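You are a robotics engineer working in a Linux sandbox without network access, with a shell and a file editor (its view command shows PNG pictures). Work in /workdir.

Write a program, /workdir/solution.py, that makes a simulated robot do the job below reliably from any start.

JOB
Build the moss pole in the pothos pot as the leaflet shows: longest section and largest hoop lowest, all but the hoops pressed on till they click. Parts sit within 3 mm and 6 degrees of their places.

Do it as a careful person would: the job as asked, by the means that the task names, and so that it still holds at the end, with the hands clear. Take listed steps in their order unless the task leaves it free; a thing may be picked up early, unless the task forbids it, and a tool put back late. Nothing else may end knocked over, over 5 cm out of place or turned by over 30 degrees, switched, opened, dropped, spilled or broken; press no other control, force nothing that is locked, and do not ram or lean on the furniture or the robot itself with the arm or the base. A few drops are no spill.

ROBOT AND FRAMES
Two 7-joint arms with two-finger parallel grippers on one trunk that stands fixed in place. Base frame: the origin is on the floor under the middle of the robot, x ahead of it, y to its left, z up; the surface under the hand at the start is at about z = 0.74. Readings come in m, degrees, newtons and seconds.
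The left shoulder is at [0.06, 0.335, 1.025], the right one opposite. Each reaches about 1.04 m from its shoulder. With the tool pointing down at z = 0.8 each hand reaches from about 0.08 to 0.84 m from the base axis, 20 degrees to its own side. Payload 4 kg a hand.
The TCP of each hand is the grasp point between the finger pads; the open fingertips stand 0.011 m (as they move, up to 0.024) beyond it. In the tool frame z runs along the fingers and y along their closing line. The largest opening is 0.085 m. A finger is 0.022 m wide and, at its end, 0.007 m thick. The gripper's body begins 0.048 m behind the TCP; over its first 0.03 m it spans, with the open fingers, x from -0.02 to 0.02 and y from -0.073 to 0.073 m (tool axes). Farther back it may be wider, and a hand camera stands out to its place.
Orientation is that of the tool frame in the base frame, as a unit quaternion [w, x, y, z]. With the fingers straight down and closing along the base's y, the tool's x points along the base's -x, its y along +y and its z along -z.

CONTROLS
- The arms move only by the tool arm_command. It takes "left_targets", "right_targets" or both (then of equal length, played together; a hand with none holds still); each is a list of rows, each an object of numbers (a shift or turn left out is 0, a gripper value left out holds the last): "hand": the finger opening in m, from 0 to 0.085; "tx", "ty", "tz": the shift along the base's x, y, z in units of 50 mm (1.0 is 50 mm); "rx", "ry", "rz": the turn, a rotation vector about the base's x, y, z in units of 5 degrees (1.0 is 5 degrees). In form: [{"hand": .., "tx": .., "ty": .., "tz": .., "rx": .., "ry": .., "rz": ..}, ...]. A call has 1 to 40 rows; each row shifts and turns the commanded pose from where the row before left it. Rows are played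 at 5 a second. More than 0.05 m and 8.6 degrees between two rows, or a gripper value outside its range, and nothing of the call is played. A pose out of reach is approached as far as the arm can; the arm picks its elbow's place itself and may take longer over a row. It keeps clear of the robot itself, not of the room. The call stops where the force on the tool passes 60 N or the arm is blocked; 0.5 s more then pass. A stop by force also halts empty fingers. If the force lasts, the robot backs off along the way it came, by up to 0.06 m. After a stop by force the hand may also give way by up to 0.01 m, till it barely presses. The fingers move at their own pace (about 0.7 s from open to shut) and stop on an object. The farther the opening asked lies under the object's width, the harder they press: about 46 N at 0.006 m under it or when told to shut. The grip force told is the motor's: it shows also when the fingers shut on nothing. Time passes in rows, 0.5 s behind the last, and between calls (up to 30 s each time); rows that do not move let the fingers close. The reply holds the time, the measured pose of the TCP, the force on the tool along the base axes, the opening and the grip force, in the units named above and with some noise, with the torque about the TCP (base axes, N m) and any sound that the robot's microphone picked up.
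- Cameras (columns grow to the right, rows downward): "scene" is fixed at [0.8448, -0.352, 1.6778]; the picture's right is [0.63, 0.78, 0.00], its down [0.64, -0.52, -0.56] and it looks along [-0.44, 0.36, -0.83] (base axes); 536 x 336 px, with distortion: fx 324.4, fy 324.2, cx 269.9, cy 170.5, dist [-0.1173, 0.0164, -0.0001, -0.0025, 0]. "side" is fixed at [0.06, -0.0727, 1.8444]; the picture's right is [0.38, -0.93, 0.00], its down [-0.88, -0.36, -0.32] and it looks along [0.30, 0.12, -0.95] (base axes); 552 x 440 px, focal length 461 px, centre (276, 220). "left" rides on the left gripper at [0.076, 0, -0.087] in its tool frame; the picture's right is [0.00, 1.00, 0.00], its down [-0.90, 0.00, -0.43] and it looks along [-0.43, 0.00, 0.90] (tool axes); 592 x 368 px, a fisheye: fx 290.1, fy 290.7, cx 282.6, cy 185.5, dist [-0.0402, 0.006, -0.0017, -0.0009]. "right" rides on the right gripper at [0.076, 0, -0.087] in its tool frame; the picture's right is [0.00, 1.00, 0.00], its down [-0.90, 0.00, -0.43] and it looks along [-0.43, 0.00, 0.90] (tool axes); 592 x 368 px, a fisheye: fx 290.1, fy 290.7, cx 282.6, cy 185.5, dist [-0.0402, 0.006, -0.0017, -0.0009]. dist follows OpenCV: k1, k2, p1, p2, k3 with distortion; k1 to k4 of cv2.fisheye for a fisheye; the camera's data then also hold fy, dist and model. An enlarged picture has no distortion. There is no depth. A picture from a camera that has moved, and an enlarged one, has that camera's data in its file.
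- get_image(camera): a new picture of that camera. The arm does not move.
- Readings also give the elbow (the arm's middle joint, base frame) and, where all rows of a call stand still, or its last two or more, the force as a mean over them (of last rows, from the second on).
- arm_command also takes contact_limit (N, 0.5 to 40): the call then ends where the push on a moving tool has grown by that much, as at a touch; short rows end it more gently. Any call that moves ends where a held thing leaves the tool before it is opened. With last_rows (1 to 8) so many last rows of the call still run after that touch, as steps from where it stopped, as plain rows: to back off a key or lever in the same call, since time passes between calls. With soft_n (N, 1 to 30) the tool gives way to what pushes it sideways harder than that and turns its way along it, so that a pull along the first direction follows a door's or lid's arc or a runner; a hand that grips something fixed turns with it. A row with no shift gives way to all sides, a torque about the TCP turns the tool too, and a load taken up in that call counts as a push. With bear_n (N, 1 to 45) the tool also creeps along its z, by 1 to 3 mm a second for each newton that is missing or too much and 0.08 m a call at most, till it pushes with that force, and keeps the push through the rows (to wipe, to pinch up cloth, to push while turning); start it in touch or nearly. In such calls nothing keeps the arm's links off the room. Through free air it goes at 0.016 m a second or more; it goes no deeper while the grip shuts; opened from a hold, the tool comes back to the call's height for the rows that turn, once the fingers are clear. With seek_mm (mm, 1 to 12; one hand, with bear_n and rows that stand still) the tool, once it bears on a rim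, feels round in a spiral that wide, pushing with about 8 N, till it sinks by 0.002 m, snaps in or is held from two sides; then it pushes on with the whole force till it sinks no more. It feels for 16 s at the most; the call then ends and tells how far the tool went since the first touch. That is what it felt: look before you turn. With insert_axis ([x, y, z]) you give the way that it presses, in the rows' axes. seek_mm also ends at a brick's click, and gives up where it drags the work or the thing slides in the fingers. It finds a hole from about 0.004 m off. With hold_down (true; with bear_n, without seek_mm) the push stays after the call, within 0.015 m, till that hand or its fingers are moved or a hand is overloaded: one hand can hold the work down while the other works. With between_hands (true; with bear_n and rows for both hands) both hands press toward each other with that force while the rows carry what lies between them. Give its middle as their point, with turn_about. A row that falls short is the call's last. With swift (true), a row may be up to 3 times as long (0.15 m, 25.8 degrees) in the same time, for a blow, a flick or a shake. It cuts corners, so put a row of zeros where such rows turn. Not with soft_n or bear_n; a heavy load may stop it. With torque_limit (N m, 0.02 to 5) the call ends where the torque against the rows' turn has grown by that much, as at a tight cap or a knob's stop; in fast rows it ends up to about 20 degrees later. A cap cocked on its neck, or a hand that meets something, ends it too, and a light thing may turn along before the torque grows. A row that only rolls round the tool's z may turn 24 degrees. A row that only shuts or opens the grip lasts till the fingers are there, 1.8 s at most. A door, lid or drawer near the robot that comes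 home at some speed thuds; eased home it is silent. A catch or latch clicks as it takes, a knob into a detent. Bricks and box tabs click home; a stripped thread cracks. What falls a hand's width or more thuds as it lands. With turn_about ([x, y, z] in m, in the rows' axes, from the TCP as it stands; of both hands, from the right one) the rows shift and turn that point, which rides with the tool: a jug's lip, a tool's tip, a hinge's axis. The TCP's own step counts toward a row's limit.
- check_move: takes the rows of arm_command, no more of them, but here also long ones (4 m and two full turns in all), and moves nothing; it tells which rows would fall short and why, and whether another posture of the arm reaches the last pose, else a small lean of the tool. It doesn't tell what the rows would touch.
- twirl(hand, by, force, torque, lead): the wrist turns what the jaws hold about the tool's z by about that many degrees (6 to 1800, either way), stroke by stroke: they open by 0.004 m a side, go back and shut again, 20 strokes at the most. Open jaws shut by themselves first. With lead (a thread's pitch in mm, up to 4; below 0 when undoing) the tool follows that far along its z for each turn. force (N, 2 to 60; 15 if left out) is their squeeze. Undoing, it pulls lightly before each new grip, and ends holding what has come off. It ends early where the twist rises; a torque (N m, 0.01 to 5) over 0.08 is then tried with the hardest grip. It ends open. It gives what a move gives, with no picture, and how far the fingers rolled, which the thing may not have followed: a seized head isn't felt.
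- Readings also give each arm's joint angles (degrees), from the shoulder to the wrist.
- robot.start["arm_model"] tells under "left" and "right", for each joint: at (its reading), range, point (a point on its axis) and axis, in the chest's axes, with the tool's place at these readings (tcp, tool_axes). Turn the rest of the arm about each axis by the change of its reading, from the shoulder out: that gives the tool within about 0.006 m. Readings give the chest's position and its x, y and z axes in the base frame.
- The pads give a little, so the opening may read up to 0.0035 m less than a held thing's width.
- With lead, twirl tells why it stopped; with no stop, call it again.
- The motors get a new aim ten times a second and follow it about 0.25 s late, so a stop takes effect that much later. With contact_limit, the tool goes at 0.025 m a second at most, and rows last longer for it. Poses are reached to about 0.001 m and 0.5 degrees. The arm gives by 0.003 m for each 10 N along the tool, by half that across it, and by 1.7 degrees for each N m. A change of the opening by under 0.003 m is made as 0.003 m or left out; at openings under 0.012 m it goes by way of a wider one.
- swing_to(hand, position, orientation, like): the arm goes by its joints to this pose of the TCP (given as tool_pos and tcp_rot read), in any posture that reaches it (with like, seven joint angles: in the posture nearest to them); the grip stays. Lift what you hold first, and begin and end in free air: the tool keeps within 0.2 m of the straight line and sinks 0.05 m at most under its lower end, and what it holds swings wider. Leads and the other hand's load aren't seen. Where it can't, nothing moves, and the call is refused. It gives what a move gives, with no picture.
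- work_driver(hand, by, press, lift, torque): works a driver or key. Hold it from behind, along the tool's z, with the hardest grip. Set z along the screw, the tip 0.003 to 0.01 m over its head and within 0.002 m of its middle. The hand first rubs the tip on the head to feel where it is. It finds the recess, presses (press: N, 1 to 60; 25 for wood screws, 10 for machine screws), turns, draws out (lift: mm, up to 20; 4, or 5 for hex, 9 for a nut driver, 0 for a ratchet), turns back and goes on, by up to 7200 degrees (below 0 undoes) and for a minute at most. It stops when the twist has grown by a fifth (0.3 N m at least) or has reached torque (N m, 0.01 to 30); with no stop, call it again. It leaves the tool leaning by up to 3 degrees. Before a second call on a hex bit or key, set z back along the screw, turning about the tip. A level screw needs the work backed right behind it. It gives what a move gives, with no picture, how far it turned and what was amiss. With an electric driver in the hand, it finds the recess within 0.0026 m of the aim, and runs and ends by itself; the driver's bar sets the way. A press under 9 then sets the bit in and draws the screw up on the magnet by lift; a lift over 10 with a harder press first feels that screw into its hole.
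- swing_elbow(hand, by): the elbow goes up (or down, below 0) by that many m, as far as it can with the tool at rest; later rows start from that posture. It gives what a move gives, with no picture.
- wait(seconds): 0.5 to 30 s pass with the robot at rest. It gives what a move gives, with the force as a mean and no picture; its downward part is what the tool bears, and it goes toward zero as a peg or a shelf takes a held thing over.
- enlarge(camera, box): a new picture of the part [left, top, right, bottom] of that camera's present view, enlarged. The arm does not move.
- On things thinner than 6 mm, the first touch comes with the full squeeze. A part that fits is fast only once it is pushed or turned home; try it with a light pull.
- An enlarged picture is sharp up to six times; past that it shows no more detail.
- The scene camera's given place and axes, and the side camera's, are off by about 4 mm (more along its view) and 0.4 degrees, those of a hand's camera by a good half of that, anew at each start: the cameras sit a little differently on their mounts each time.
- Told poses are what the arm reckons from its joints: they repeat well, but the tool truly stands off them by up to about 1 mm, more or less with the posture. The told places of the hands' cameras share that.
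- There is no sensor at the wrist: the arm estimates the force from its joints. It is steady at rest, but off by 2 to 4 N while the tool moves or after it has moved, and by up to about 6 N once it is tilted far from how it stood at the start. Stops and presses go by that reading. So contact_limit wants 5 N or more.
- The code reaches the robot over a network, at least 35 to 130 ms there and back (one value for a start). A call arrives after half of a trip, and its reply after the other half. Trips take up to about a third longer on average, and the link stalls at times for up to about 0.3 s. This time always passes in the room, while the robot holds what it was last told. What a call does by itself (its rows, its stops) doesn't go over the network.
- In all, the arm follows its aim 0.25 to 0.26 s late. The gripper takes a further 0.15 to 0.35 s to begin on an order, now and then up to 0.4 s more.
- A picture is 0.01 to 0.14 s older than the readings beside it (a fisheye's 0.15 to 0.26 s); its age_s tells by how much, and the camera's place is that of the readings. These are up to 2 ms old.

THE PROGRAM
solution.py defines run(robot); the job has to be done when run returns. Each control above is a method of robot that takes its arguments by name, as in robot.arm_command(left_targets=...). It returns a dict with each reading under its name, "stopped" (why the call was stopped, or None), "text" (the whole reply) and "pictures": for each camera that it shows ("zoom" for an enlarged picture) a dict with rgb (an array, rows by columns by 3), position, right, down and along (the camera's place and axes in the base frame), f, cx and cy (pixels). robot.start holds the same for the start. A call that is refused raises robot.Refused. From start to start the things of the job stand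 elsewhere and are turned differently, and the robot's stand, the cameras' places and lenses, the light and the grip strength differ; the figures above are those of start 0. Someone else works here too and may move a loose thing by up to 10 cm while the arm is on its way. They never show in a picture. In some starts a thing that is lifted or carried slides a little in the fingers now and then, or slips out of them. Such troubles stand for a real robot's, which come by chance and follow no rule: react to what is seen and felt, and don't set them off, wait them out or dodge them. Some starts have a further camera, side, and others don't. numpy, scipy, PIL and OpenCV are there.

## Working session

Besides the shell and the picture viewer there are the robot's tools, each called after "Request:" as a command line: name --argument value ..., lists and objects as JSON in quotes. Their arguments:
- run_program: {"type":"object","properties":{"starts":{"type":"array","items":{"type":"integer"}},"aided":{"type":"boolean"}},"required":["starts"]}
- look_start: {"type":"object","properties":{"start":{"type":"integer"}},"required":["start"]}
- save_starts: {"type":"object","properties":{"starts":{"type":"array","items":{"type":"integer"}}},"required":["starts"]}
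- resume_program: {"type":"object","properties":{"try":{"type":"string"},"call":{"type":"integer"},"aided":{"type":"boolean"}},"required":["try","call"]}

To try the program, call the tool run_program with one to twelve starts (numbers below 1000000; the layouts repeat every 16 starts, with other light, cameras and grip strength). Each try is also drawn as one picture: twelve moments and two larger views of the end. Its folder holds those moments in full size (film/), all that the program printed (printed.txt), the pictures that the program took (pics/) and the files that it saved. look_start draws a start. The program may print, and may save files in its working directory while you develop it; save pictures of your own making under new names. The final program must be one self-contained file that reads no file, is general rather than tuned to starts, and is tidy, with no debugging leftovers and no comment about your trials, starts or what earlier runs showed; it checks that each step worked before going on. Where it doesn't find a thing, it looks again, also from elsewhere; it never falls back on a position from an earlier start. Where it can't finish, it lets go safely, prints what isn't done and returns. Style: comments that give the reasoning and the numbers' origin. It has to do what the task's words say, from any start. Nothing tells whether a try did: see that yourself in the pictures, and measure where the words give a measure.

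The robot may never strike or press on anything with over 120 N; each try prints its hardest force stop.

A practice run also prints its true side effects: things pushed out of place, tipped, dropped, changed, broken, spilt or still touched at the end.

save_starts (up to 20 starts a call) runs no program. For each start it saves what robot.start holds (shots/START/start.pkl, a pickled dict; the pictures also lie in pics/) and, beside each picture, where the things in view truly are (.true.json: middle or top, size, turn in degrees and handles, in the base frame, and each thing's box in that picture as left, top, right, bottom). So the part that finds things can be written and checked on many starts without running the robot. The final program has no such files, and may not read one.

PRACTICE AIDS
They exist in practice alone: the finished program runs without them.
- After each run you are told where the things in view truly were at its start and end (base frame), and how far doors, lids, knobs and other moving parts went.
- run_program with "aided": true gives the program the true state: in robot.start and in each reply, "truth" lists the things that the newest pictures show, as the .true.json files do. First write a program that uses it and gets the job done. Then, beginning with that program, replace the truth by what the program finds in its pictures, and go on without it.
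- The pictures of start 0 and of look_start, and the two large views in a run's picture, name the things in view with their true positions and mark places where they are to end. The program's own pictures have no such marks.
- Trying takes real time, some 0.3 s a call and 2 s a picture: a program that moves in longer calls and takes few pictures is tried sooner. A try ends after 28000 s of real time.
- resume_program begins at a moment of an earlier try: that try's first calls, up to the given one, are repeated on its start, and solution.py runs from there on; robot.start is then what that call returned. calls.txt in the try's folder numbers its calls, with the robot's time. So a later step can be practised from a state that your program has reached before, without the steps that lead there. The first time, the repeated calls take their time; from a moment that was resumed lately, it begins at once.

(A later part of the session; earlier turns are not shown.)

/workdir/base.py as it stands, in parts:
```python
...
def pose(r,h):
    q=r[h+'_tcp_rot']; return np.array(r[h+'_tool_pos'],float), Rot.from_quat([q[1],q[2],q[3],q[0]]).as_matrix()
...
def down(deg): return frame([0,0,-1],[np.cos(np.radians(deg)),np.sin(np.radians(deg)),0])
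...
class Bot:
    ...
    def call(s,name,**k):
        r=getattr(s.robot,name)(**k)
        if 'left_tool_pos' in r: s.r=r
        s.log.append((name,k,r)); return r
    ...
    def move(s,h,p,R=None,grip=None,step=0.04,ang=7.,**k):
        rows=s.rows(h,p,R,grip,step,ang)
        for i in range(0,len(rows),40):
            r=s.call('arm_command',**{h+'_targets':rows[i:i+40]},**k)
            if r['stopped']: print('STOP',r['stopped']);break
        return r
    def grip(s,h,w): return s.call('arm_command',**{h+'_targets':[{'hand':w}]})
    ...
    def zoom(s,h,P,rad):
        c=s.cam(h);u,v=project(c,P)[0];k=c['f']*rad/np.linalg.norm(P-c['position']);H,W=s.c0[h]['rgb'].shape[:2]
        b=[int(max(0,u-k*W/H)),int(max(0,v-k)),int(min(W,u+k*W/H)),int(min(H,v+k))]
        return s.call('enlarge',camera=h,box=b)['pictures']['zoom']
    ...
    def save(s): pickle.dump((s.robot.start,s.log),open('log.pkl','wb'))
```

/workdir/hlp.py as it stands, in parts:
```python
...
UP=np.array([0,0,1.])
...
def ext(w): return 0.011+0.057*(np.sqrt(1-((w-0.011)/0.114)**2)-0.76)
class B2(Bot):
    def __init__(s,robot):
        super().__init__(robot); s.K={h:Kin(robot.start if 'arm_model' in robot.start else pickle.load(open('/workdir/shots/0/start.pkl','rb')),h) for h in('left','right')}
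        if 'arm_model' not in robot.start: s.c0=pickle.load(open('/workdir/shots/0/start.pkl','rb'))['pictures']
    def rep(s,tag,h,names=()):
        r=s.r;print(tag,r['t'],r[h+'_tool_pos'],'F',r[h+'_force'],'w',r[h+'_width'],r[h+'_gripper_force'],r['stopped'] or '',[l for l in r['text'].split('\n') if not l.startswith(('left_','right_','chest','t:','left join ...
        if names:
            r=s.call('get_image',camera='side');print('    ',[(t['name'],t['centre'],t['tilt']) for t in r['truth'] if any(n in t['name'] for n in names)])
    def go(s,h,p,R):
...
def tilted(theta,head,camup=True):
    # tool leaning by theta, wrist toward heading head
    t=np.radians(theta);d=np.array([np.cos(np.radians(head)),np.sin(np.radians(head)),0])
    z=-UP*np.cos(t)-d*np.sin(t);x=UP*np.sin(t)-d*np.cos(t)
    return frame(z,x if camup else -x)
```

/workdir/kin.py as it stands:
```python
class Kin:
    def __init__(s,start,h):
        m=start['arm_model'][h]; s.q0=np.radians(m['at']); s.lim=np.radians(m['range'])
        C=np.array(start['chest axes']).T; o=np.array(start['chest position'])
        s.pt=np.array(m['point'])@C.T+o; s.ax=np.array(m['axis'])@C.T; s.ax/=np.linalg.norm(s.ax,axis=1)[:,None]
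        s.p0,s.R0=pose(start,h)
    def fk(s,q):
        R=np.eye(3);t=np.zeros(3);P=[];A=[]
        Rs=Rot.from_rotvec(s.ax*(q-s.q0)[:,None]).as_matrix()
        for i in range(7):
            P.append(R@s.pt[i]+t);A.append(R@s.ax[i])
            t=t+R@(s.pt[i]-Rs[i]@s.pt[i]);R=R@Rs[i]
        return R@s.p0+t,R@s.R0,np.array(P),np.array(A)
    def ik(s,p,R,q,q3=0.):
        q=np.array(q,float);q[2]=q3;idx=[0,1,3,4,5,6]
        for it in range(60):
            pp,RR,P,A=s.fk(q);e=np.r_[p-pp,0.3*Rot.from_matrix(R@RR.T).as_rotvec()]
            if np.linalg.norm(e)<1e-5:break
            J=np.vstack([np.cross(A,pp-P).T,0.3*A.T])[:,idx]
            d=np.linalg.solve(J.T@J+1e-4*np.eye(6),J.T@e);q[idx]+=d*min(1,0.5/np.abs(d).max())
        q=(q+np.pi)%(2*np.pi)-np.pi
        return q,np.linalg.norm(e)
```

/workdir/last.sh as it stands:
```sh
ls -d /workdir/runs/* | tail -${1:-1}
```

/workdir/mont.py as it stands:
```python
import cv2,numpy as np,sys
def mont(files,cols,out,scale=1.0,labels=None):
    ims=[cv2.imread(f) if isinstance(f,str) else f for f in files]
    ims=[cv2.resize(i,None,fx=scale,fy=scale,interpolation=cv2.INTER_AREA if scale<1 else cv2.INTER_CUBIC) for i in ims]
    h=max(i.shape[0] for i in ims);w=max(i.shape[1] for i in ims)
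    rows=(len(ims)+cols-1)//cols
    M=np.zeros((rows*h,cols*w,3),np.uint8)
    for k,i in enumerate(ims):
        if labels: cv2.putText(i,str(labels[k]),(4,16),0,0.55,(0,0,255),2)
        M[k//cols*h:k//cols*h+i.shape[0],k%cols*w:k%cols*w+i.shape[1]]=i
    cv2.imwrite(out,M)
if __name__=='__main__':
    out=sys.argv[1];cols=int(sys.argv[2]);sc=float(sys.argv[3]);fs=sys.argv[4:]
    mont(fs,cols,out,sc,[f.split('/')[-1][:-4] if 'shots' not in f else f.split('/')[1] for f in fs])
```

Request:
run_program --starts '[0]' --aided true

```text
start 0: the program ran to its end; ended at 53 s after 34 calls; force stops 0; side effects: none; picture: runs/006_start0/film.png
truly, at the start (base frame, m): potted pothos middle [0.342, 0.034, 0.815], turned 5.0 degrees; large hoop middle [0.479, -0.208, 0.756], turned -93.0 degrees; medium hoop middle [0.472, -0.346, 0.756], turned -93.0 degrees; small hoop middle [0.319, -0.163, 0.756], turned -127.0 degrees; black stake middle [0.533, 0.449, 0.763], turned -15.0 degrees; long coir section middle [0.451, 0.391, 0.772], turned 144.0 degrees; medium coir section middle [0.385, 0.443, 0.772], turned 29.0 degrees; short coir section middle [0.367, 0.256, 0.772], turned -83.0 degrees; white drip cup middle [0.345, -0.34, 0.775], turned -119.0 degrees; yellow lid middle [0.236, -0.271, 0.754], turned 155.0 degrees; right pole parts board middle [0.406, -0.265, 0.744], turned -93.0 degrees; left pole parts board middle [0.378, 0.348, 0.768], turned -93.0 degrees; pole leaflet middle [0.721, -0.022, 0.873], turned -97.0 degrees
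truly, at the end (base frame, m): potted pothos middle [0.343, 0.034, 0.815], turned 4.0 degrees; large hoop middle [0.479, -0.208, 0.756], turned -93.0 degrees; medium hoop middle [0.472, -0.346, 0.756], turned -93.0 degrees; small hoop middle [0.319, -0.163, 0.756], turned -127.0 degrees; black stake middle [0.353, 0.013, 0.818], turned 104.0 degrees; long coir section middle [0.451, 0.391, 0.772], turned 144.0 degrees; medium coir section middle [0.385, 0.443, 0.772], turned 29.0 degrees; short coir section middle [0.367, 0.256, 0.772], turned -83.0 degrees; white drip cup middle [0.345, -0.34, 0.775], turned -119.0 degrees; yellow lid middle [0.236, -0.271, 0.754], turned 155.0 degrees; right pole parts board middle [0.406, -0.265, 0.744], turned -93.0 degrees; left pole parts board middle [0.378, 0.348, 0.768], turned -93.0 degrees; pole leaflet middle [0.721, -0.022, 0.873], turned -97.0 degrees
truly, parts that move: brown carton right wall turns from 90 (shut) to 0 (open) degrees: 2 at the start, 2 to 2 on the way, 2 at the end
go True [-1.3, -1.2, -16.0, 97.7, -0.3, 83.4, -104.6] None
go True [-24.5, 9.2, -1.1, 136.4, -57.5, 10.3, 72.6] None
at 22.4 [0.5136, 0.4485, 0.7839] F [-0.2, -1.2, -1.1] w 0.0624 0.1  []
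grip 23.7 [0.5134, 0.4486, 0.7839] F [-0.4, -1.1, -1.1] w 0.0452 45.7  []
lift 26.9 [0.5145, 0.4475, 0.9832] F [1.0, -0.5, 0.0] w 0.0452 45.6  []
     [('black stake', [0.534, 0.449, 0.962], 58)]
theta 28.74555754032228 [-0.4809  0.0006 -0.8768]
[0.0005 0.0002 1.    ]
go True [38.8, 6.4, 3.7, 122.8, -33.0, 30.6, -119.7] None
hover 37.7 [0.3494, 0.0211, 0.8986] F [1.0, -1.2, -0.8] w 0.0452 46.0  []
     [('black stake', [0.351, 0.013, 0.871], 1)]
z 0.0500 38.7 [0.3492, 0.0198, 0.8934] F [2.4, -1.4, -0.6] w 0.0452 45.8  []
z 0.0450 39.5 [0.3494, 0.0215, 0.8876] F [1.9, -1.4, -0.2] w 0.0452 45.8  []
z 0.0400 40.4 [0.3503, 0.0205, 0.8829] F [3.2, 0.9, 0.0] w 0.0452 45.6  []
z 0.0350 41.2 [0.3495, 0.0208, 0.8789] F [4.5, 0.7, 0.2] w 0.0452 45.7  []
z 0.0300 41.9 [0.3496, 0.0207, 0.874] F [5.4, 1.7, 0.2] w 0.0452 45.2  []
z 0.0250 42.7 [0.3498, 0.0202, 0.8683] F [5.2, 2.2, 1.5] w 0.0452 46.0  []
z 0.0200 43.5 [0.3501, 0.0209, 0.8637] F [6.8, 1.2, 1.6] w 0.0452 45.8  []
z 0.0150 44.2 [0.35, 0.0202, 0.8589] F [7.0, 1.3, 7.2] w 0.0452 46.2  []
z 0.0135 45.0 [0.3504, 0.0201, 0.8582] F [8.8, 0.2, 14.6] w 0.0452 46.0  []
z 0.0120 45.7 [0.3493, 0.019, 0.8573] F [9.3, -4.0, 19.1] w 0.0452 45.7  []
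z 0.0105 46.5 [0.3471, 0.0191, 0.8543] F [7.2, -3.9, 19.4] w 0.0452 45.7  []
z 0.0090 47.3 [0.3473, 0.0191, 0.854] F [4.6, -6.0, 23.0] w 0.0452 45.7  []
z 0.0075 48.1 [0.3469, 0.0183, 0.854] F [-5.0, -4.4, 45.5] w 0.0452 45.6  []
end 48.1 [0.3469, 0.0183, 0.854] F [-5.0, -4.4, 45.5] w 0.0452 45.6  []
     [('potted pothos', [0.34, 0.034, 0.817], 2), ('black stake', [0.35, 0.013, 0.826], 1)]
end 52.5 [0.3446, 0.0271, 0.9828] F [0.6, 0.6, -0.9] w 0.0601 0.0  []
     [('potted pothos', [0.343, 0.034, 0.815], 0), ('black stake', [0.353, 0.013, 0.818], 0)]
```

```bash
cd /workdir; cat $(sh last.sh)/printed.txt;  python3 mont.py v/m1.png 3 0.7 $(sh last.sh)/pics/*zoom.png
```

```text
go True [-1.3, -1.2, -16.0, 97.7, -0.3, 83.4, -104.6] None
go True [-24.5, 9.2, -1.1, 136.4, -57.5, 10.3, 72.6] None
at 22.4 [0.5136, 0.4485, 0.7839] F [-0.2, -1.2, -1.1] w 0.0624 0.1  []
grip 23.7 [0.5134, 0.4486, 0.7839] F [-0.4, -1.1, -1.1] w 0.0452 45.7  []
lift 26.9 [0.5145, 0.4475, 0.9832] F [1.0, -0.5, 0.0] w 0.0452 45.6  []
     [('black stake', [0.534, 0.449, 0.962], 58)]
theta 28.74555754032228 [-0.4809  0.0006 -0.8768]
[0.0005 0.0002 1.    ]
go True [38.8, 6.4, 3.7, 122.8, -33.0, 30.6, -119.7] None
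hover 37.7 [0.3494, 0.0211, 0.8986] F [1.0, -1.2, -0.8] w 0.0452 46.0  []
     [('black stake', [0.351, 0.013, 0.871], 1)]
z 0.0500 38.7 [0.3492, 0.0198, 0.8934] F [2.4, -1.4, -0.6] w 0.0452 45.8  []
z 0.0450 39.5 [0.3494, 0.0215, 0.8876] F [1.9, -1.4, -0.2] w 0.0452 45.8  []
z 0.0400 40.4 [0.3503, 0.0205, 0.8829] F [3.2, 0.9, 0.0] w 0.0452 45.6  []
z 0.0350 41.2 [0.3495, 0.0208, 0.8789] F [4.5, 0.7, 0.2] w 0.0452 45.7  []
z 0.0300 41.9 [0.3496, 0.0207, 0.874] F [5.4, 1.7, 0.2] w 0.0452 45.2  []
z 0.0250 42.7 [0.3498, 0.0202, 0.8683] F [5.2, 2.2, 1.5] w 0.0452 46.0  []
z 0.0200 43.5 [0.3501, 0.0209, 0.8637] F [6.8, 1.2, 1.6] w 0.0452 45.8  []
z 0.0150 44.2 [0.35, 0.0202, 0.8589] F [7.0, 1.3, 7.2] w 0.0452 46.2  []
z 0.0135 45.0 [0.3504, 0.0201, 0.8582] F [8.8, 0.2, 14.6] w 0.0452 46.0  []
z 0.0120 45.7 [0.3493, 0.019, 0.8573] F [9.3, -4.0, 19.1] w 0.0452 45.7  []
z 0.0105 46.5 [0.3471, 0.0191, 0.8543] F [7.2, -3.9, 19.4] w 0.0452 45.7  []
z 0.0090 47.3 [0.3473, 0.0191, 0.854] F [4.6, -6.0, 23.0] w 0.0452 45.7  []
z 0.0075 48.1 [0.3469, 0.0183, 0.854] F [-5.0, -4.4, 45.5] w 0.0452 45.6  []
end 48.1 [0.3469, 0.0183, 0.854] F [-5.0, -4.4, 45.5] w 0.0452 45.6  []
     [('potted pothos', [0.34, 0.034, 0.817], 2), ('black stake', [0.35, 0.013, 0.826], 1)]
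end 52.5 [0.3446, 0.0271, 0.9828] F [0.6, 0.6, -0.9] w 0.0601 0.0  []
     [('potted pothos', [0.343, 0.034, 0.815], 0), ('black stake', [0.353, 0.013, 0.818], 0)]
```

View /workdir/v/m1.png

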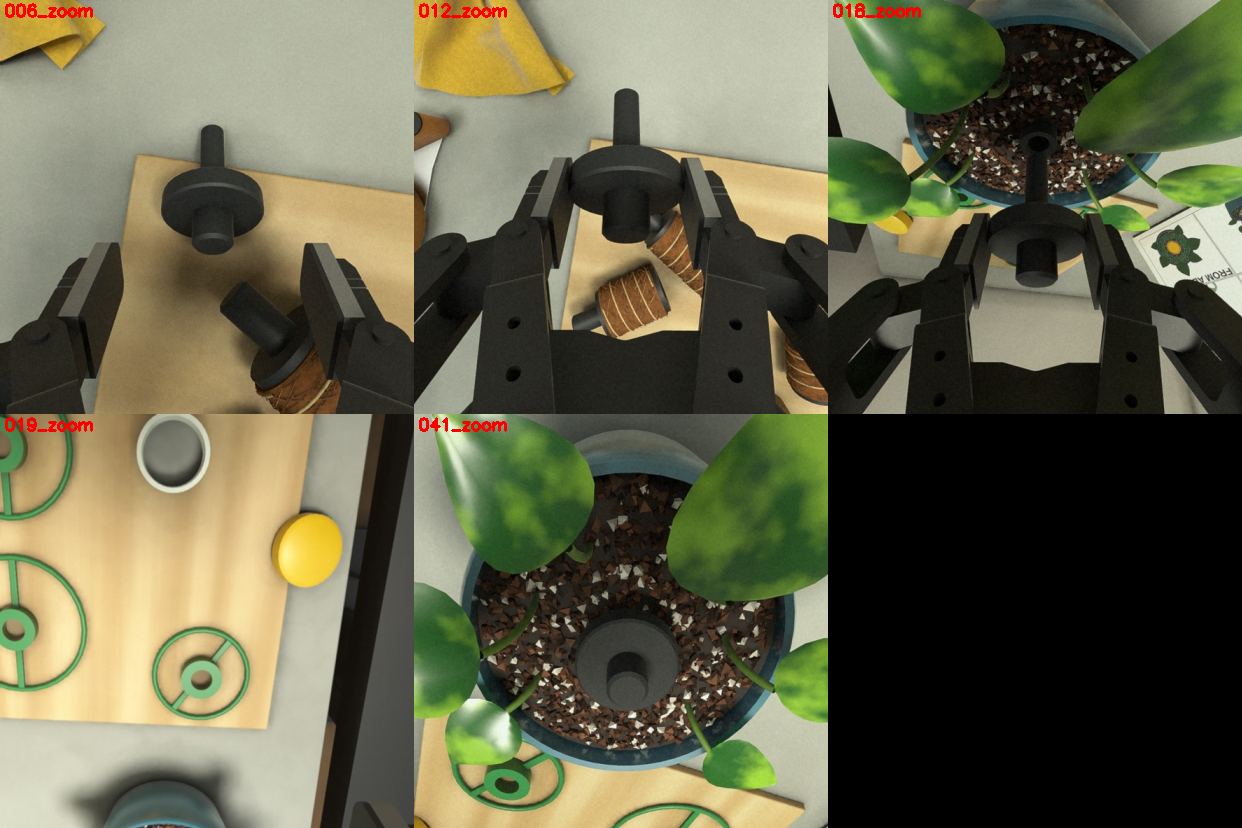

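```bash
cd /workdir; cat >> hlp.py <<'E'
def dz(b,h,d,n=1,**k): return b.call('arm_command',**{h+'_targets':[{'tz':d/0.05/n}]*n},**k)
def press(b,h,S,ztop,name,R=None):
    R=down(0) if R is None else R
    p=np.array([S[0],S[1],ztop])-R[:,2]*0.0244
    b.go(h,p+UP*0.1,R);b.move(h,p+UP*0.015,R,0.0);b.move(h,p+UP*0.008,R);b.rep('over',h)
    dz(b,h,-0.02,4,contact_limit=6);b.rep('touch',h)
    for k in range(12):
        r=dz(b,h,-0.0015);b.rep('step',h)
        if r[h+'_force'][2]>48 or r['stopped']:break
    b.rep('pressed',h,[name,'pothos']);dz(b,h,0.12,4);b.rep('up',h,[name,'pothos'])
E
cat > exp4.py <<'E'
def run(robot):
    b=B2(robot);h='left'
    try:
        S=np.array([0.3525,0.0135,0.825])
        b.move(h,[0.4,0.3,1.05])
        press(b,'right',S,0.8525,'stake',down(-90))
        b.move('right',[0.35,-0.3,1.1])
        a=np.array([np.cos(np.radians(54)),np.sin(np.radians(54)),0]);c=np.array([0.451,0.391,0.7715]);bot=c-a*0.055
        g=bot+a*0.066
        R=tilted(40,54);p=g+R[:,2]*(0.014-ext(0.045))
        b.go(h,p-R[:,2]*0.15,R);b.move(h,p-R[:,2]*0.05,R,0.062);b.zoom(h,c,0.05)
        b.move(h,p,R,step=0.01,contact_limit=8);b.rep('at',h)
        b.grip(h,0.03);b.rep('grip',h)
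        b.move(h,p+UP*0.25);b.rep('lift',h,['long']);b.zoom(h,c+UP*0.25,0.05)
        al=R.T@a;off=R.T@(bot-p)
        th=np.degrees(np.arccos(-al[2]));print('theta',th,al)
        R2=tilted(th,110,al[0]>0);print(R2@al)
        p2=S+UP*0.009-R2@off
        b.go(h,p2+UP*0.13,R2);b.move(h,p2+UP*0.03,R2);b.move(h,p2+UP*0.025,R2);b.rep('hover',h,['long'])
        b.zoom(h,S+UP*0.04,0.05)
    finally: b.save()
E
cat base.py kin.py hlp.py exp4.py > solution.py
```

```text
(no output)
```

Request:
resume_program --try "runs/006_start0" --call 34 --aided true

```text
start 0: the program crashed; ended at 100 s after 23 calls; force stops 0; side effects: none; picture: runs/007_start0/film.png
truly, at the start (base frame, m): potted pothos middle [0.342, 0.034, 0.815], turned 5.0 degrees; large hoop middle [0.479, -0.208, 0.756], turned -93.0 degrees; medium hoop middle [0.472, -0.346, 0.756], turned -93.0 degrees; small hoop middle [0.319, -0.163, 0.756], turned -127.0 degrees; black stake middle [0.533, 0.449, 0.763], turned -15.0 degrees; long coir section middle [0.451, 0.391, 0.772], turned 144.0 degrees; medium coir section middle [0.385, 0.443, 0.772], turned 29.0 degrees; short coir section middle [0.367, 0.256, 0.772], turned -83.0 degrees; white drip cup middle [0.345, -0.34, 0.775], turned -119.0 degrees; yellow lid middle [0.236, -0.271, 0.754], turned 155.0 degrees; right pole parts board middle [0.406, -0.265, 0.744], turned -93.0 degrees; left pole parts board middle [0.378, 0.348, 0.768], turned -93.0 degrees; pole leaflet middle [0.721, -0.022, 0.873], turned -97.0 degrees
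truly, at the end (base frame, m): potted pothos middle [0.343, 0.034, 0.815], turned 4.0 degrees; large hoop middle [0.479, -0.208, 0.756], turned -93.0 degrees; medium hoop middle [0.472, -0.346, 0.756], turned -93.0 degrees; small hoop middle [0.319, -0.163, 0.756], turned -127.0 degrees; black stake middle [0.353, 0.013, 0.817], turned 104.0 degrees; long coir section middle [0.451, 0.391, 0.772], turned 144.0 degrees; medium coir section middle [0.385, 0.443, 0.772], turned 29.0 degrees; short coir section middle [0.367, 0.256, 0.772], turned -83.0 degrees; white drip cup middle [0.345, -0.34, 0.775], turned -119.0 degrees; yellow lid middle [0.236, -0.271, 0.754], turned 155.0 degrees; left pole parts board middle [0.378, 0.348, 0.768], turned -93.0 degrees; green tape gun middle [0.396, 0.698, 0.769], turned 4.0 degrees; yellow cloth middle [0.697, 0.648, 0.765], its own corners [[0.765, 0.713, 0.741], [0.711, 0.628, 0.741], [0.616, 0.516, 0.741], [0.659, 0.741, 0.744]], 25% lying open; right pole parts board middle [0.406, -0.265, 0.744], turned -93.0 degrees; potted snake plant middle [0.902, 0.585, 1.029], turned 90.0 degrees
truly, parts that move: brown carton right wall turns from 90 (shut) to 0 (open) degrees: 2 at the start, 2 to 2 on the way, 2 at the end
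 [7.5, 51.4, -87.0, 89.2, 51.5, 88.3, 175.1] None
over 72.8 [0.352, 0.013, 0.8844] F [-0.4, 0.5, 0.5] w 0.0 36.9  []
touch 74.1 [0.3524, 0.0135, 0.8767] F [-0.2, 0.9, 0.5] w 0.0 36.1 stopped in row 4 (right hand): the force on the tool changed by as much as was asked; the commanded pose now lies on the row's line, as far along as the tool got ["stopped in row 4 (right hand): the force on the tool changed by as much as was asked; the commanded pose now lies on the row's line, as far along as the tool got"]
step 74.9 [0.3524, 0.0136, 0.8766] F [-0.4, 0.4, 3.8] w 0.0 36.1  []
step 75.6 [0.3525, 0.0138, 0.8766] F [-0.2, 0.3, 5.6] w 0.0 36.5  []
step 76.4 [0.3525, 0.014, 0.8765] F [-0.6, -1.0, 10.0] w 0.0 35.6  []
step 77.1 [0.3525, 0.014, 0.8765] F [-0.9, -1.5, 12.0] w 0.0 35.8  []
step 77.9 [0.3525, 0.0139, 0.8764] F [-0.7, -2.8, 15.7] w 0.0 35.9  []
step 78.6 [0.3524, 0.0138, 0.8764] F [0.0, -2.3, 17.5] w 0.0 35.9  []
step 79.4 [0.3525, 0.014, 0.8763] F [-1.7, -4.1, 19.6] w 0.0 35.7  []
step 80.2 [0.3521, 0.0134, 0.8756] F [-1.7, -4.7, 23.1] w 0.0 36.4  ['heard: snap']
step 80.9 [0.3522, 0.0134, 0.8756] F [-2.2, -5.5, 25.4] w 0.0 36.5  []
step 81.7 [0.3521, 0.0134, 0.8756] F [-2.3, -6.4, 29.5] w 0.0 35.4  []
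step 82.4 [0.3521, 0.0134, 0.8756] F [-2.6, -6.9, 31.6] w 0.0 36.0  []
step 83.2 [0.3521, 0.0134, 0.8756] F [-3.0, -8.1, 35.6] w 0.0 36.2  []
pressed 83.2 [0.3521, 0.0134, 0.8756] F [-3.0, -8.1, 35.6] w 0.0 36.2  []
     [('potted pothos', [0.343, 0.034, 0.815], 0), ('black stake', [0.353, 0.013, 0.817], 0)]
up 84.6 [0.3524, 0.0136, 0.9791] F [-1.0, -1.5, 0.8] w 0.0 37.0  []
     [('potted pothos', [0.343, 0.034, 0.815], 0), ('black stake', [0.353, 0.013, 0.817], 0)]
go False [-41.7, 64.1, -38.2, 51.0, 8.9, 104.4, 138.2] None
Traceback (most recent call last):
  File "solution.py", line 120, in run
    b.go(h,p-R[:,2]*0.15,R);b.move(h,p-R[:,2]*0.05,R,0.062);b.zoom(h,c,0.05)
                                                            ~~~~~~^^^^^^^^^^
  File "solution.py", line 43, in zoom
    c=s.cam(h);u,v=project(c,P)[0];k=c['f']*rad/np.linalg.norm(P-c['position']);H,W=s.c0[h]['rgb'].shape[:2]
  File "solution.py", line 40, in cam
    p,R=pose(s.r,h);c=dict(s.c0[h]);c['position']=p+R@CAMP
                           ~~~~^^^
KeyError: 'left'
```

```bash
cd /workdir; head -12 $(sh last.sh)/printed.txt; tail -3 $(sh last.sh)/calls.txt;  python3 mont.py v/m1.png 3 0.7 $(ls $(sh last.sh)/pics/*zoom.png | tail -3)
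```

```text
go True [7.5, 51.4, -87.0, 89.2, 51.5, 88.3, 175.1] None
over 72.8 [0.352, 0.013, 0.8844] F [-0.4, 0.5, 0.5] w 0.0 36.9  []
touch 74.1 [0.3524, 0.0135, 0.8767] F [-0.2, 0.9, 0.5] w 0.0 36.1 stopped in row 4 (right hand): the force on the tool changed by as much as was asked; the commanded pose now lies on the row's line, as far along as the tool got ["stopped in row 4 (right hand): the force on the tool changed by as much as was asked; the commanded pose now lies on the row's line, as far along as the tool got"]
step 74.9 [0.3524, 0.0136, 0.8766] F [-0.4, 0.4, 3.8] w 0.0 36.1  []
step 75.6 [0.3525, 0.0138, 0.8766] F [-0.2, 0.3, 5.6] w 0.0 36.5  []
step 76.4 [0.3525, 0.014, 0.8765] F [-0.6, -1.0, 10.0] w 0.0 35.6  []
step 77.1 [0.3525, 0.014, 0.8765] F [-0.9, -1.5, 12.0] w 0.0 35.8  []
step 77.9 [0.3525, 0.0139, 0.8764] F [-0.7, -2.8, 15.7] w 0.0 35.9  []
step 78.6 [0.3524, 0.0138, 0.8764] F [0.0, -2.3, 17.5] w 0.0 35.9  []
step 79.4 [0.3525, 0.014, 0.8763] F [-1.7, -4.1, 19.6] w 0.0 35.7  []
step 80.2 [0.3521, 0.0134, 0.8756] F [-1.7, -4.7, 23.1] w 0.0 36.4  ['heard: snap']
step 80.9 [0.3522, 0.0134, 0.8756] F [-2.2, -5.5, 25.4] w 0.0 36.5  []
55 86.8 s arm_command
56 98.4 s swing_to
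57 100.3 s arm_command
```

View /workdir/v/m1.png

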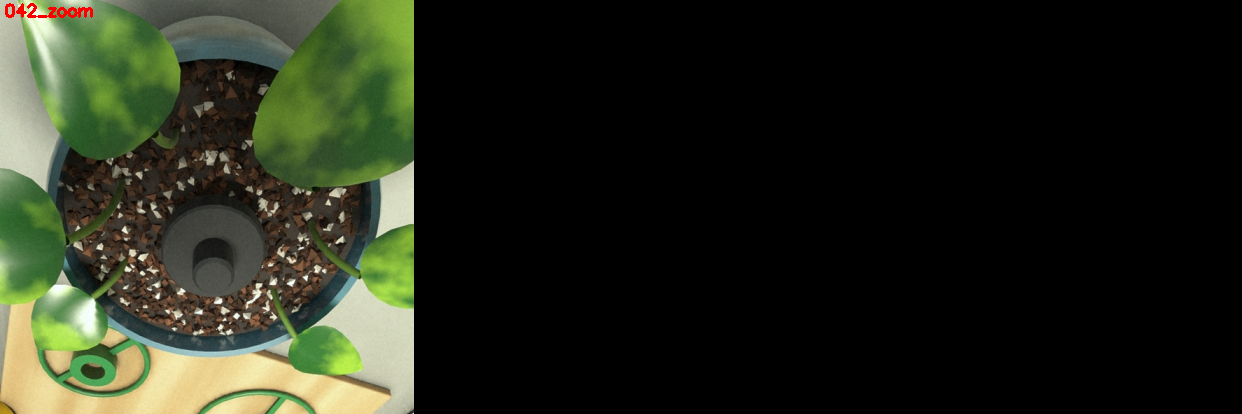

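```bash
cd /workdir; sed -i "s/if 'arm_model' not in robot.start: s.c0=/if 'left' not in robot.start['pictures'] or 'right' not in robot.start['pictures']: s.c0=/" hlp.py
cat >> hlp.py <<'E'
def toltest(b,h,p2,R2,z0,depth,offs,name):
    for o in offs:
        o=np.array([o[0],o[1],0])*0.001
        b.move(h,p2+UP*z0+o,R2);b.move(h,p2+UP*z0+o,R2);f0=np.array(b.r[h+'_force']);p0=pose(b.r,h)[0]
        r=dz(b,h,-depth,8,contact_limit=8);p1=pose(r,h)[0]
        print('off',o[:2]*1e3,'start',(p0-p2)*1e3,'end',(p1-p2)*1e3,'dF',np.array(r[h+'_force'])-f0,bool(r['stopped']),r.get('heard',''),[(t['centre'],t['tilt']) for t in r['truth'] if name in t['name'] or 'pothos' in t['name']])
        dz(b,h,(p2[2]+z0-p1[2]),3)
E
cat > exp4.py <<'E'
def run(robot):
    b=B2(robot);h='left';print(robot.start.keys())
    try:
        S=np.array([0.3525,0.0135,0.825])
        a=np.array([np.cos(np.radians(54)),np.sin(np.radians(54)),0]);c=np.array([0.451,0.391,0.7715]);bot=c-a*0.055
        g=bot+a*0.060
        R=tilted(35,54,False);p=g+R[:,2]*(0.014-ext(0.045))
        b.go(h,p-R[:,2]*0.15,R);b.move(h,p-R[:,2]*0.05,R,0.062);b.zoom(h,c,0.05)
        b.move(h,p,R,step=0.01,contact_limit=8);b.rep('at',h)
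        b.grip(h,0.03);b.rep('grip',h)
        b.move(h,p+UP*0.15);b.rep('lift',h,['long']);b.zoom(h,c+UP*0.15,0.05)
        al=R.T@a;off=R.T@(bot-p)
        th=np.degrees(np.arccos(-al[2]));print('theta',th,al)
        R2=tilted(th,110,al[0]>0);print(R2@al)
        p2=S+UP*0.009-R2@off
        b.go(h,p2+UP*0.13,R2);b.move(h,p2+UP*0.03,R2);b.move(h,p2+UP*0.025,R2);b.rep('hover',h,['long'])
        b.zoom(h,S+UP*0.04,0.05)
        b.call('enlarge',camera='scene',box=[220,70,340,200]);b.call('enlarge',camera='side',box=[200,170,330,290])
        toltest(b,h,p2,R2,0.025,0.020,[(0,0),(1.5,0),(-1.5,0),(0,1.5),(0,-1.5),(3,0),(-3,0),(0,3),(0,-3),(4.5,0),(0,4.5),(0,0)],'long')
    finally: b.save()
E
cat base.py kin.py hlp.py exp4.py > solution.py
```

```text
(no output)
```

Request:
resume_program --try "runs/007_start0" --call 55 --aided true

```text
start 0: the program ran to its end; ended at 163 s after 63 calls; force stops 0; side effects: mp section0 is still touched; picture: runs/008_start0/film.png
truly, at the start (base frame, m): potted pothos middle [0.342, 0.034, 0.815], turned 5.0 degrees; large hoop middle [0.479, -0.208, 0.756], turned -93.0 degrees; medium hoop middle [0.472, -0.346, 0.756], turned -93.0 degrees; small hoop middle [0.319, -0.163, 0.756], turned -127.0 degrees; black stake middle [0.533, 0.449, 0.763], turned -15.0 degrees; long coir section middle [0.451, 0.391, 0.772], turned 144.0 degrees; medium coir section middle [0.385, 0.443, 0.772], turned 29.0 degrees; short coir section middle [0.367, 0.256, 0.772], turned -83.0 degrees; white drip cup middle [0.345, -0.34, 0.775], turned -119.0 degrees; yellow lid middle [0.236, -0.271, 0.754], turned 155.0 degrees; right pole parts board middle [0.406, -0.265, 0.744], turned -93.0 degrees; left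 pole parts board middle [0.378, 0.348, 0.768], turned -93.0 degrees; pole leaflet middle [0.721, -0.022, 0.873], turned -97.0 degrees
truly, at the end (base frame, m): potted pothos middle [0.343, 0.034, 0.815], turned 4.0 degrees; large hoop middle [0.479, -0.208, 0.756], turned -93.0 degrees; medium hoop middle [0.472, -0.346, 0.756], turned -93.0 degrees; small hoop middle [0.319, -0.163, 0.756], turned -127.0 degrees; black stake middle [0.353, 0.013, 0.817], turned 104.0 degrees; long coir section middle [0.356, 0.013, 0.915], turned 62.0 degrees; medium coir section middle [0.388, 0.448, 0.771], turned 5.0 degrees; short coir section middle [0.367, 0.256, 0.772], turned -83.0 degrees; white drip cup middle [0.345, -0.34, 0.775], turned -119.0 degrees; yellow lid middle [0.236, -0.271, 0.754], turned 155.0 degrees; right pole parts board middle [0.406, -0.265, 0.744], turned -93.0 degrees; left pole parts board middle [0.378, 0.348, 0.768], turned -93.0 degrees; pole leaflet middle [0.721, -0.022, 0.873], turned -97.0 degrees
p 96.2 [0.4562, 0.3988, 0.7778] F [2.4, -0.2, 0.6] w 0.0449 45.1  []
lift 98.3 [0.4569, 0.3988, 0.9282] F [0.7, 0.3, 1.1] w 0.0449 45.6  []
     [('long coir section', [0.451, 0.391, 0.922], 90)]
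theta 55.00000000000001 [ 0.8192  0.     -0.5736]
[ 0. -0.  1.]
go False [-50.8, 31.1, -94.6, 136.3, 19.0, -1.1, 20.4] None
hover 108.4 [0.3521, 0.0185, 0.931] F [2.1, -0.2, 0.0] w 0.0449 45.4  ['left hand out of reach, approached as far as the arm can: row 1 (row 1: joint 4 at its end (1 is at the shoulder); short by 0.008 m and 0.0 degrees)']
     [('long coir section', [0.353, 0.012, 0.922], 0)]
off [0. 0.] start [ 3.1654 -0.9241 27.9621] end [ 3.6654 -1.6241 14.5621] dF [-1.  -0.2  4.8] False  [([0.343, 0.034, 0.815], 0), ([0.355, 0.012, 0.905], 1)]
off [1.5 0. ] start [ 3.7654 -0.9241 25.5621] end [ 5.6654 -2.0241 16.5621] dF [ 0.9 -0.7  1.2] True  [([0.343, 0.034, 0.815], 0), ([0.357, 0.011, 0.907], 1)]
off [-1.5  0. ] start [ 2.2654 -1.5241 25.7621] end [ 3.1654 -2.1241 14.0621] dF [-0.7  0.5  0.3] True  [([0.343, 0.034, 0.815], 0), ([0.355, 0.011, 0.904], 1)]
off [0.  1.5] start [ 3.8654 -0.1241 25.3621] end [ 3.0654 -1.0241 11.5621] dF [-3.4  0.3  1.3] False  [([0.343, 0.034, 0.815], 0), ([0.355, 0.013, 0.902], 1)]
off [ 0.  -1.5] start [ 2.6654 -2.1241 25.7621] end [ 3.4654 -2.3241 14.1621] dF [-1.3  0.4 -0.1] True  [([0.343, 0.034, 0.815], 0), ([0.355, 0.011, 0.904], 1)]
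off [3. 0.] start [ 4.9654 -0.9241 24.8621] end [ 5.7654 -1.4241 16.6621] dF [ 0.6 -1.2  2.1] True  [([0.343, 0.034, 0.815], 0), ([0.357, 0.012, 0.907], 0)]
off [-3.  0.] start [ 3.5654 -1.5241 25.4621] end [ 3.7654 -1.8241 14.7621] dF [0.  0.4 1.2] True  [([0.343, 0.034, 0.815], 0), ([0.356, 0.012, 0.905], 1)]
off [0. 3.] start [ 2.2654  0.3759 24.6621] end [ 2.9654 -0.6241 10.7621] dF [-3.2 -0.6  0.4] False  [([0.343, 0.034, 0.815], 0), ([0.355, 0.013, 0.901], 1)]
off [ 0. -3.] start [ 2.6654 -3.7241 25.3621] end [ 2.6654 -3.8241 25.4621] dF [ 0.   0.  -0.1] False  [([0.343, 0.034, 0.815], 0), ([0.354, 0.01, 0.915], 0)]
off [4.5 0. ] start [ 5.3654 -0.3241 24.9621] end [ 5.3654 -0.3241 24.9621] dF [-0.1 -0.1  0. ] False  [([0.343, 0.034, 0.815], 0), ([0.357, 0.013, 0.915], 0)]
off [0.  4.5] start [ 5.0654  1.9759 25.7621] end [ 5.7654  0.8759 16.7621] dF [0.6 1.  2. ] True  [([0.343, 0.034, 0.815], 0), ([0.358, 0.014, 0.907], 0)]
off [0. 0.] start [ 3.0654 -0.2241 25.7621] end [ 5.2654 -1.0241 16.4621] dF [-0.3 -0.8  0.6] True  [([0.343, 0.034, 0.815], 0), ([0.357, 0.013, 0.906], 0)]
```

```bash
cd /workdir; head -12 $(sh last.sh)/printed.txt; tail -1 $(sh last.sh)/calls.txt;  python3 mont.py v/m1.png 3 0.8 $(ls $(sh last.sh)/pics/*zoom.png | tail -5)
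```

```text
dict_keys(['stopped', 'text', 't', 'left_tool_pos', 'left_tcp_rot', 'left_force', 'left_ft_torque', 'left_width', 'left_gripper_force', 'left_joint angles', 'left_elbow', 'right_tool_pos', 'right_tcp_rot', 'right_force', 'right_ft_torque', 'right_width', 'right_gripper_force', 'right_joint angles', 'right_elbow', 'right hand out of reach, approached as far as the arm can', "right joints allow a turn about the tool's z of", 'chest position', 'chest axes', 'truth', 'pictures', 'arm_model'])
go True [-41.7, 57.3, -35.6, 60.7, 7.4, 96.5, -41.9] None
at 94.8 [0.4557, 0.3988, 0.7774] F [2.8, -0.4, -0.6] w 0.0628 0.0  []
grip 96.2 [0.4562, 0.3988, 0.7778] F [2.4, -0.2, 0.6] w 0.0449 45.1  []
lift 98.3 [0.4569, 0.3988, 0.9282] F [0.7, 0.3, 1.1] w 0.0449 45.6  []
     [('long coir section', [0.451, 0.391, 0.922], 90)]
theta 55.00000000000001 [ 0.8192  0.     -0.5736]
[ 0. -0.  1.]
go False [-50.8, 31.1, -94.6, 136.3, 19.0, -1.1, 20.4] None
hover 108.4 [0.3521, 0.0185, 0.931] F [2.1, -0.2, 0.0] w 0.0449 45.4  ['left hand out of reach, approached as far as the arm can: row 1 (row 1: joint 4 at its end (1 is at the shoulder); short by 0.008 m and 0.0 degrees)']
     [('long coir section', [0.353, 0.012, 0.922], 0)]
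off [0. 0.] start [ 3.1654 -0.9241 27.9621] end [ 3.6654 -1.6241 14.5621] dF [-1.  -0.2  4.8] False  [([0.343, 0.034, 0.815], 0), ([0.355, 0.012, 0.905], 1)]
118 162.6 s arm_command
```

View /workdir/v/m1.png

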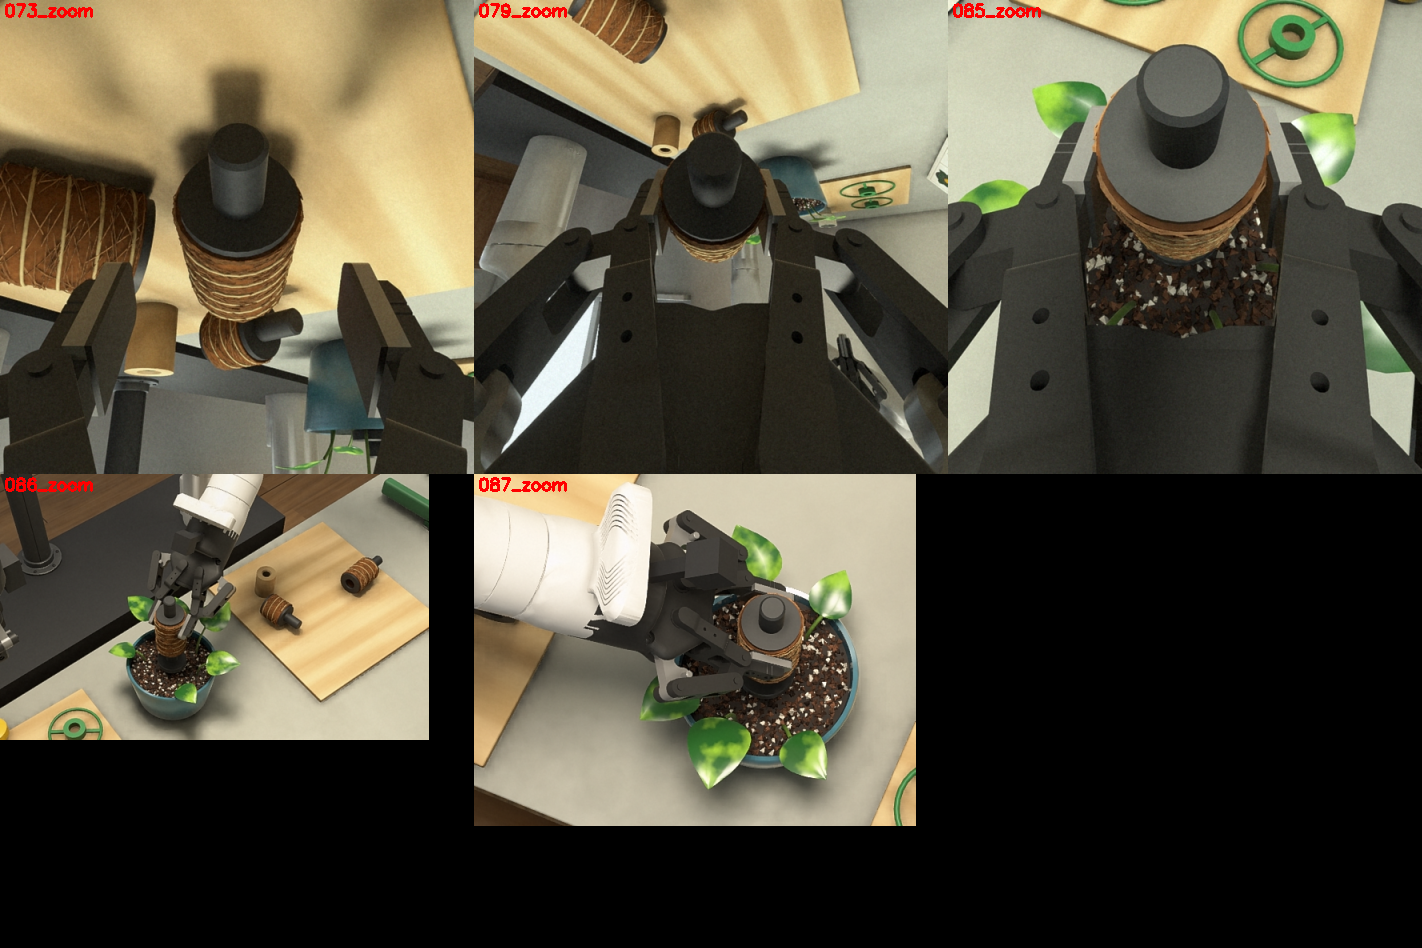

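```bash
cd /workdir; grep -n "" runs/008_start0/calls.txt | sed -n 56,68p; cat > exp4.py <<'E'
def run(robot):
    b=B2(robot);h='left'
    try:
        S=np.array([0.3525,0.0135,0.825])
        a=np.array([np.cos(np.radians(54)),np.sin(np.radians(54)),0]);c=np.array([0.451,0.391,0.7715]);bot=c-a*0.055
        g=bot+a*0.060
        R=tilted(35,54,False);p=g+R[:,2]*(0.014-ext(0.045))
        al=R.T@a;off=R.T@(bot-p)
        R2=tilted(55,80,True)
        p2=S+UP*0.009-R2@off
        b.go(h,p2+UP*0.13,R2);b.move(h,p2+UP*0.03,R2);b.move(h,p2+UP*0.025,R2);b.rep('hover',h,['long'])
        toltest(b,h,p2,R2,0.025,0.020,[(0,0),(1.5,0),(-1.5,0),(0,1.5),(0,-1.5),(3,0),(-3,0),(0,3),(0,-3),(0,0)],'long')
        b.move(h,p2+UP*0.025,R2);dz(b,h,-0.024,8,contact_limit=8);b.rep('in',h,['long']);b.grip(h,0.062);b.rep('open',h,['long'])
        b.move(h,p2+UP*0.15,R2);b.move(h,[0.45,0.3,1.1],R2)
        h='right'
        press(b,h,S,0.946,'long',down(0))
        R=down(-3+90-180);c=np.array([0.479,-0.208,0.7485]);p=c+UP*(0.002+ext(0.036))
        b.go(h,p+UP*0.25,R);b.move(h,p+UP*0.05,R,0.052);b.move(h,p,R,step=0.01,contact_limit=8);b.grip(h,0.02);b.rep('grip',h)
        b.move(h,p+UP*0.25,R);b.rep('lift',h,['large']);b.zoom(h,c+UP*0.25,0.05)
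        R2=down(0);p2=np.array([S[0],S[1],0.9165])+(p-c)
        b.go(h,p2+UP*0.08,R2)
        toltest(b,h,p2,R2,0.036,0.020,[(0,0),(1.5,0),(-1.5,0),(0,1.5),(0,-1.5),(3,0),(-3,0),(0,3),(0,-3),(0,0)],'large')
        b.move(h,p2+UP*0.036,R2);b.zoom(h,p2,0.05);dz(b,h,-0.034,8,contact_limit=8);b.rep('in',h,['large']);b.grip(h,0.05);b.rep('open',h,['large'])
        b.move(h,p2+UP*0.1,R2);b.zoom(h,p2,0.05)
    finally: b.save()
E
cat base.py kin.py hlp.py exp4.py > solution.py
```

```text
56:56 90.2 s swing_to
57:57 92.2 s arm_command
58:58 92.2 s enlarge
59:59 94.8 s arm_command
60:60 96.2 s arm_command
61:61 98.3 s arm_command
62:62 98.4 s get_image
63:63 98.5 s enlarge
64:64 105.0 s swing_to
65:65 107.4 s arm_command
66:66 108.4 s arm_command
67:67 108.4 s get_image
68:68 108.5 s enlarge
```

Request:
resume_program --try "runs/008_start0" --call 61 --aided true

```text
start 0: the program crashed; ended at 216 s after 78 calls; force stops 0; side effects: mp hoop0 is still touched; picture: runs/009_start0/film.png
truly, at the start (base frame, m): potted pothos middle [0.342, 0.034, 0.815], turned 5.0 degrees; large hoop middle [0.479, -0.208, 0.756], turned -93.0 degrees; medium hoop middle [0.472, -0.346, 0.756], turned -93.0 degrees; small hoop middle [0.319, -0.163, 0.756], turned -127.0 degrees; black stake middle [0.533, 0.449, 0.763], turned -15.0 degrees; long coir section middle [0.451, 0.391, 0.772], turned 144.0 degrees; medium coir section middle [0.385, 0.443, 0.772], turned 29.0 degrees; short coir section middle [0.367, 0.256, 0.772], turned -83.0 degrees; white drip cup middle [0.345, -0.34, 0.775], turned -119.0 degrees; yellow lid middle [0.236, -0.271, 0.754], turned 155.0 degrees; right pole parts board middle [0.406, -0.265, 0.744], turned -93.0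 degrees; left pole parts board middle [0.378, 0.348, 0.768], turned -93.0 degrees; pole leaflet middle [0.721, -0.022, 0.873], turned -97.0 degrees
truly, at the end (base frame, m): potted pothos middle [0.343, 0.034, 0.815], turned 4.0 degrees; large hoop middle [0.479, -0.209, 1.006], turned -93.0 degrees; medium hoop middle [0.472, -0.346, 0.756], turned -93.0 degrees; small hoop middle [0.319, -0.163, 0.756], turned -127.0 degrees; black stake middle [0.353, 0.013, 0.817], turned 104.0 degrees; long coir section middle [0.353, 0.013, 0.891], turned 34.0 degrees; medium coir section middle [0.388, 0.448, 0.771], turned 5.0 degrees; short coir section middle [0.367, 0.256, 0.772], turned -83.0 degrees; white drip cup middle [0.345, -0.34, 0.775], turned -119.0 degrees; yellow lid middle [0.236, -0.271, 0.754], turned 155.0 degrees; right pole parts board middle [0.406, -0.265, 0.744], turned -93.0 degrees; pole leaflet middle [0.721, -0.022, 0.873], turned -97.0 degrees; left pole parts board middle [0.378, 0.348, 0.768], turned -93.0 degrees
5 [0.3528, 0.0142, 0.9716] F [-1.2, 0.2, 6.7] w 0.0 35.8  []
step 186.3 [0.3527, 0.0149, 0.9713] F [-1.6, -0.5, 10.6] w 0.0 35.9  []
step 187.1 [0.3527, 0.0149, 0.9712] F [-1.7, 0.1, 12.8] w 0.0 36.0  []
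step 187.8 [0.3528, 0.0151, 0.9712] F [-1.5, -1.0, 14.7] w 0.0 35.8  []
step 188.6 [0.3532, 0.0153, 0.9711] F [-1.2, -1.0, 18.3] w 0.0 35.5  []
step 189.3 [0.3531, 0.0153, 0.971] F [-1.2, -1.0, 20.4] w 0.0 36.3  []
step 190.1 [0.3528, 0.0149, 0.9701] F [-1.8, -3.7, 23.2] w 0.0 36.5  ['heard: snap']
step 190.8 [0.3528, 0.0149, 0.9701] F [-2.3, -4.2, 24.8] w 0.0 36.0  []
step 191.6 [0.3528, 0.0149, 0.97] F [-2.4, -5.0, 28.9] w 0.0 35.7  []
step 192.3 [0.3529, 0.015, 0.97] F [-2.3, -5.3, 30.8] w 0.0 35.9  []
step 193.1 [0.3529, 0.015, 0.97] F [-2.8, -6.4, 35.0] w 0.0 36.2  []
pressed 193.1 [0.3529, 0.015, 0.97] F [-2.8, -6.4, 35.0] w 0.0 36.2  []
     [('potted pothos', [0.343, 0.034, 0.815], 0), ('long coir section', [0.353, 0.013, 0.891], 1)]
up 194.7 [0.3524, 0.0134, 1.0736] F [0.3, -1.3, -0.9] w 0.0 37.1  []
     [('potted pothos', [0.343, 0.034, 0.815], 0), ('long coir section', [0.353, 0.013, 0.891], 0)]
go True [-22.4, 30.9, -62.5, 86.6, -152.5, -79.2, 45.3] None
grip 213.4 [0.478, -0.2075, 0.7736] F [0.0, -1.6, -0.1] w 0.0359 46.2  []
lift 215.5 [0.4788, -0.2077, 1.0239] F [0.5, -2.5, -1.8] w 0.0359 45.7  []
     [('large hoop', [0.479, -0.209, 1.006], 0)]
Traceback (most recent call last):
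  File "solution.py", line 137, in run
    b.go(h,p2+UP*0.08,R2)
    ~~~~^^^^^^^^^^^^^^^^^
  File "solution.py", line 94, in go
    r=s.swing(h,p,R,**({'like':[float(v) for v in np.degrees(best[1])]} if best else {}));print('go',best is not None,r[h+'_joint angles'],r['stopped'])
  File "solution.py", line 38, in swing
    return s.call('swing_to',hand=h,position=[float(v) for v in p],orientation=[float(q[i]) for i in(3,0,1,2)],**k)
           ~~~~~~^^^^^^^^^^^^^^^^^^^^^^^^^^^^^^^^^^^^^^^^^^^^^^^^^^^^^^^^^^^^^^^^^^^^^^^^^^^^^^^^^^^^^^^^^^^^^^^^^^
  File "solution.py", line 19, in call
    r=getattr(s.robot,name)(**k)
Refused: it found no way there; nothing moved
```

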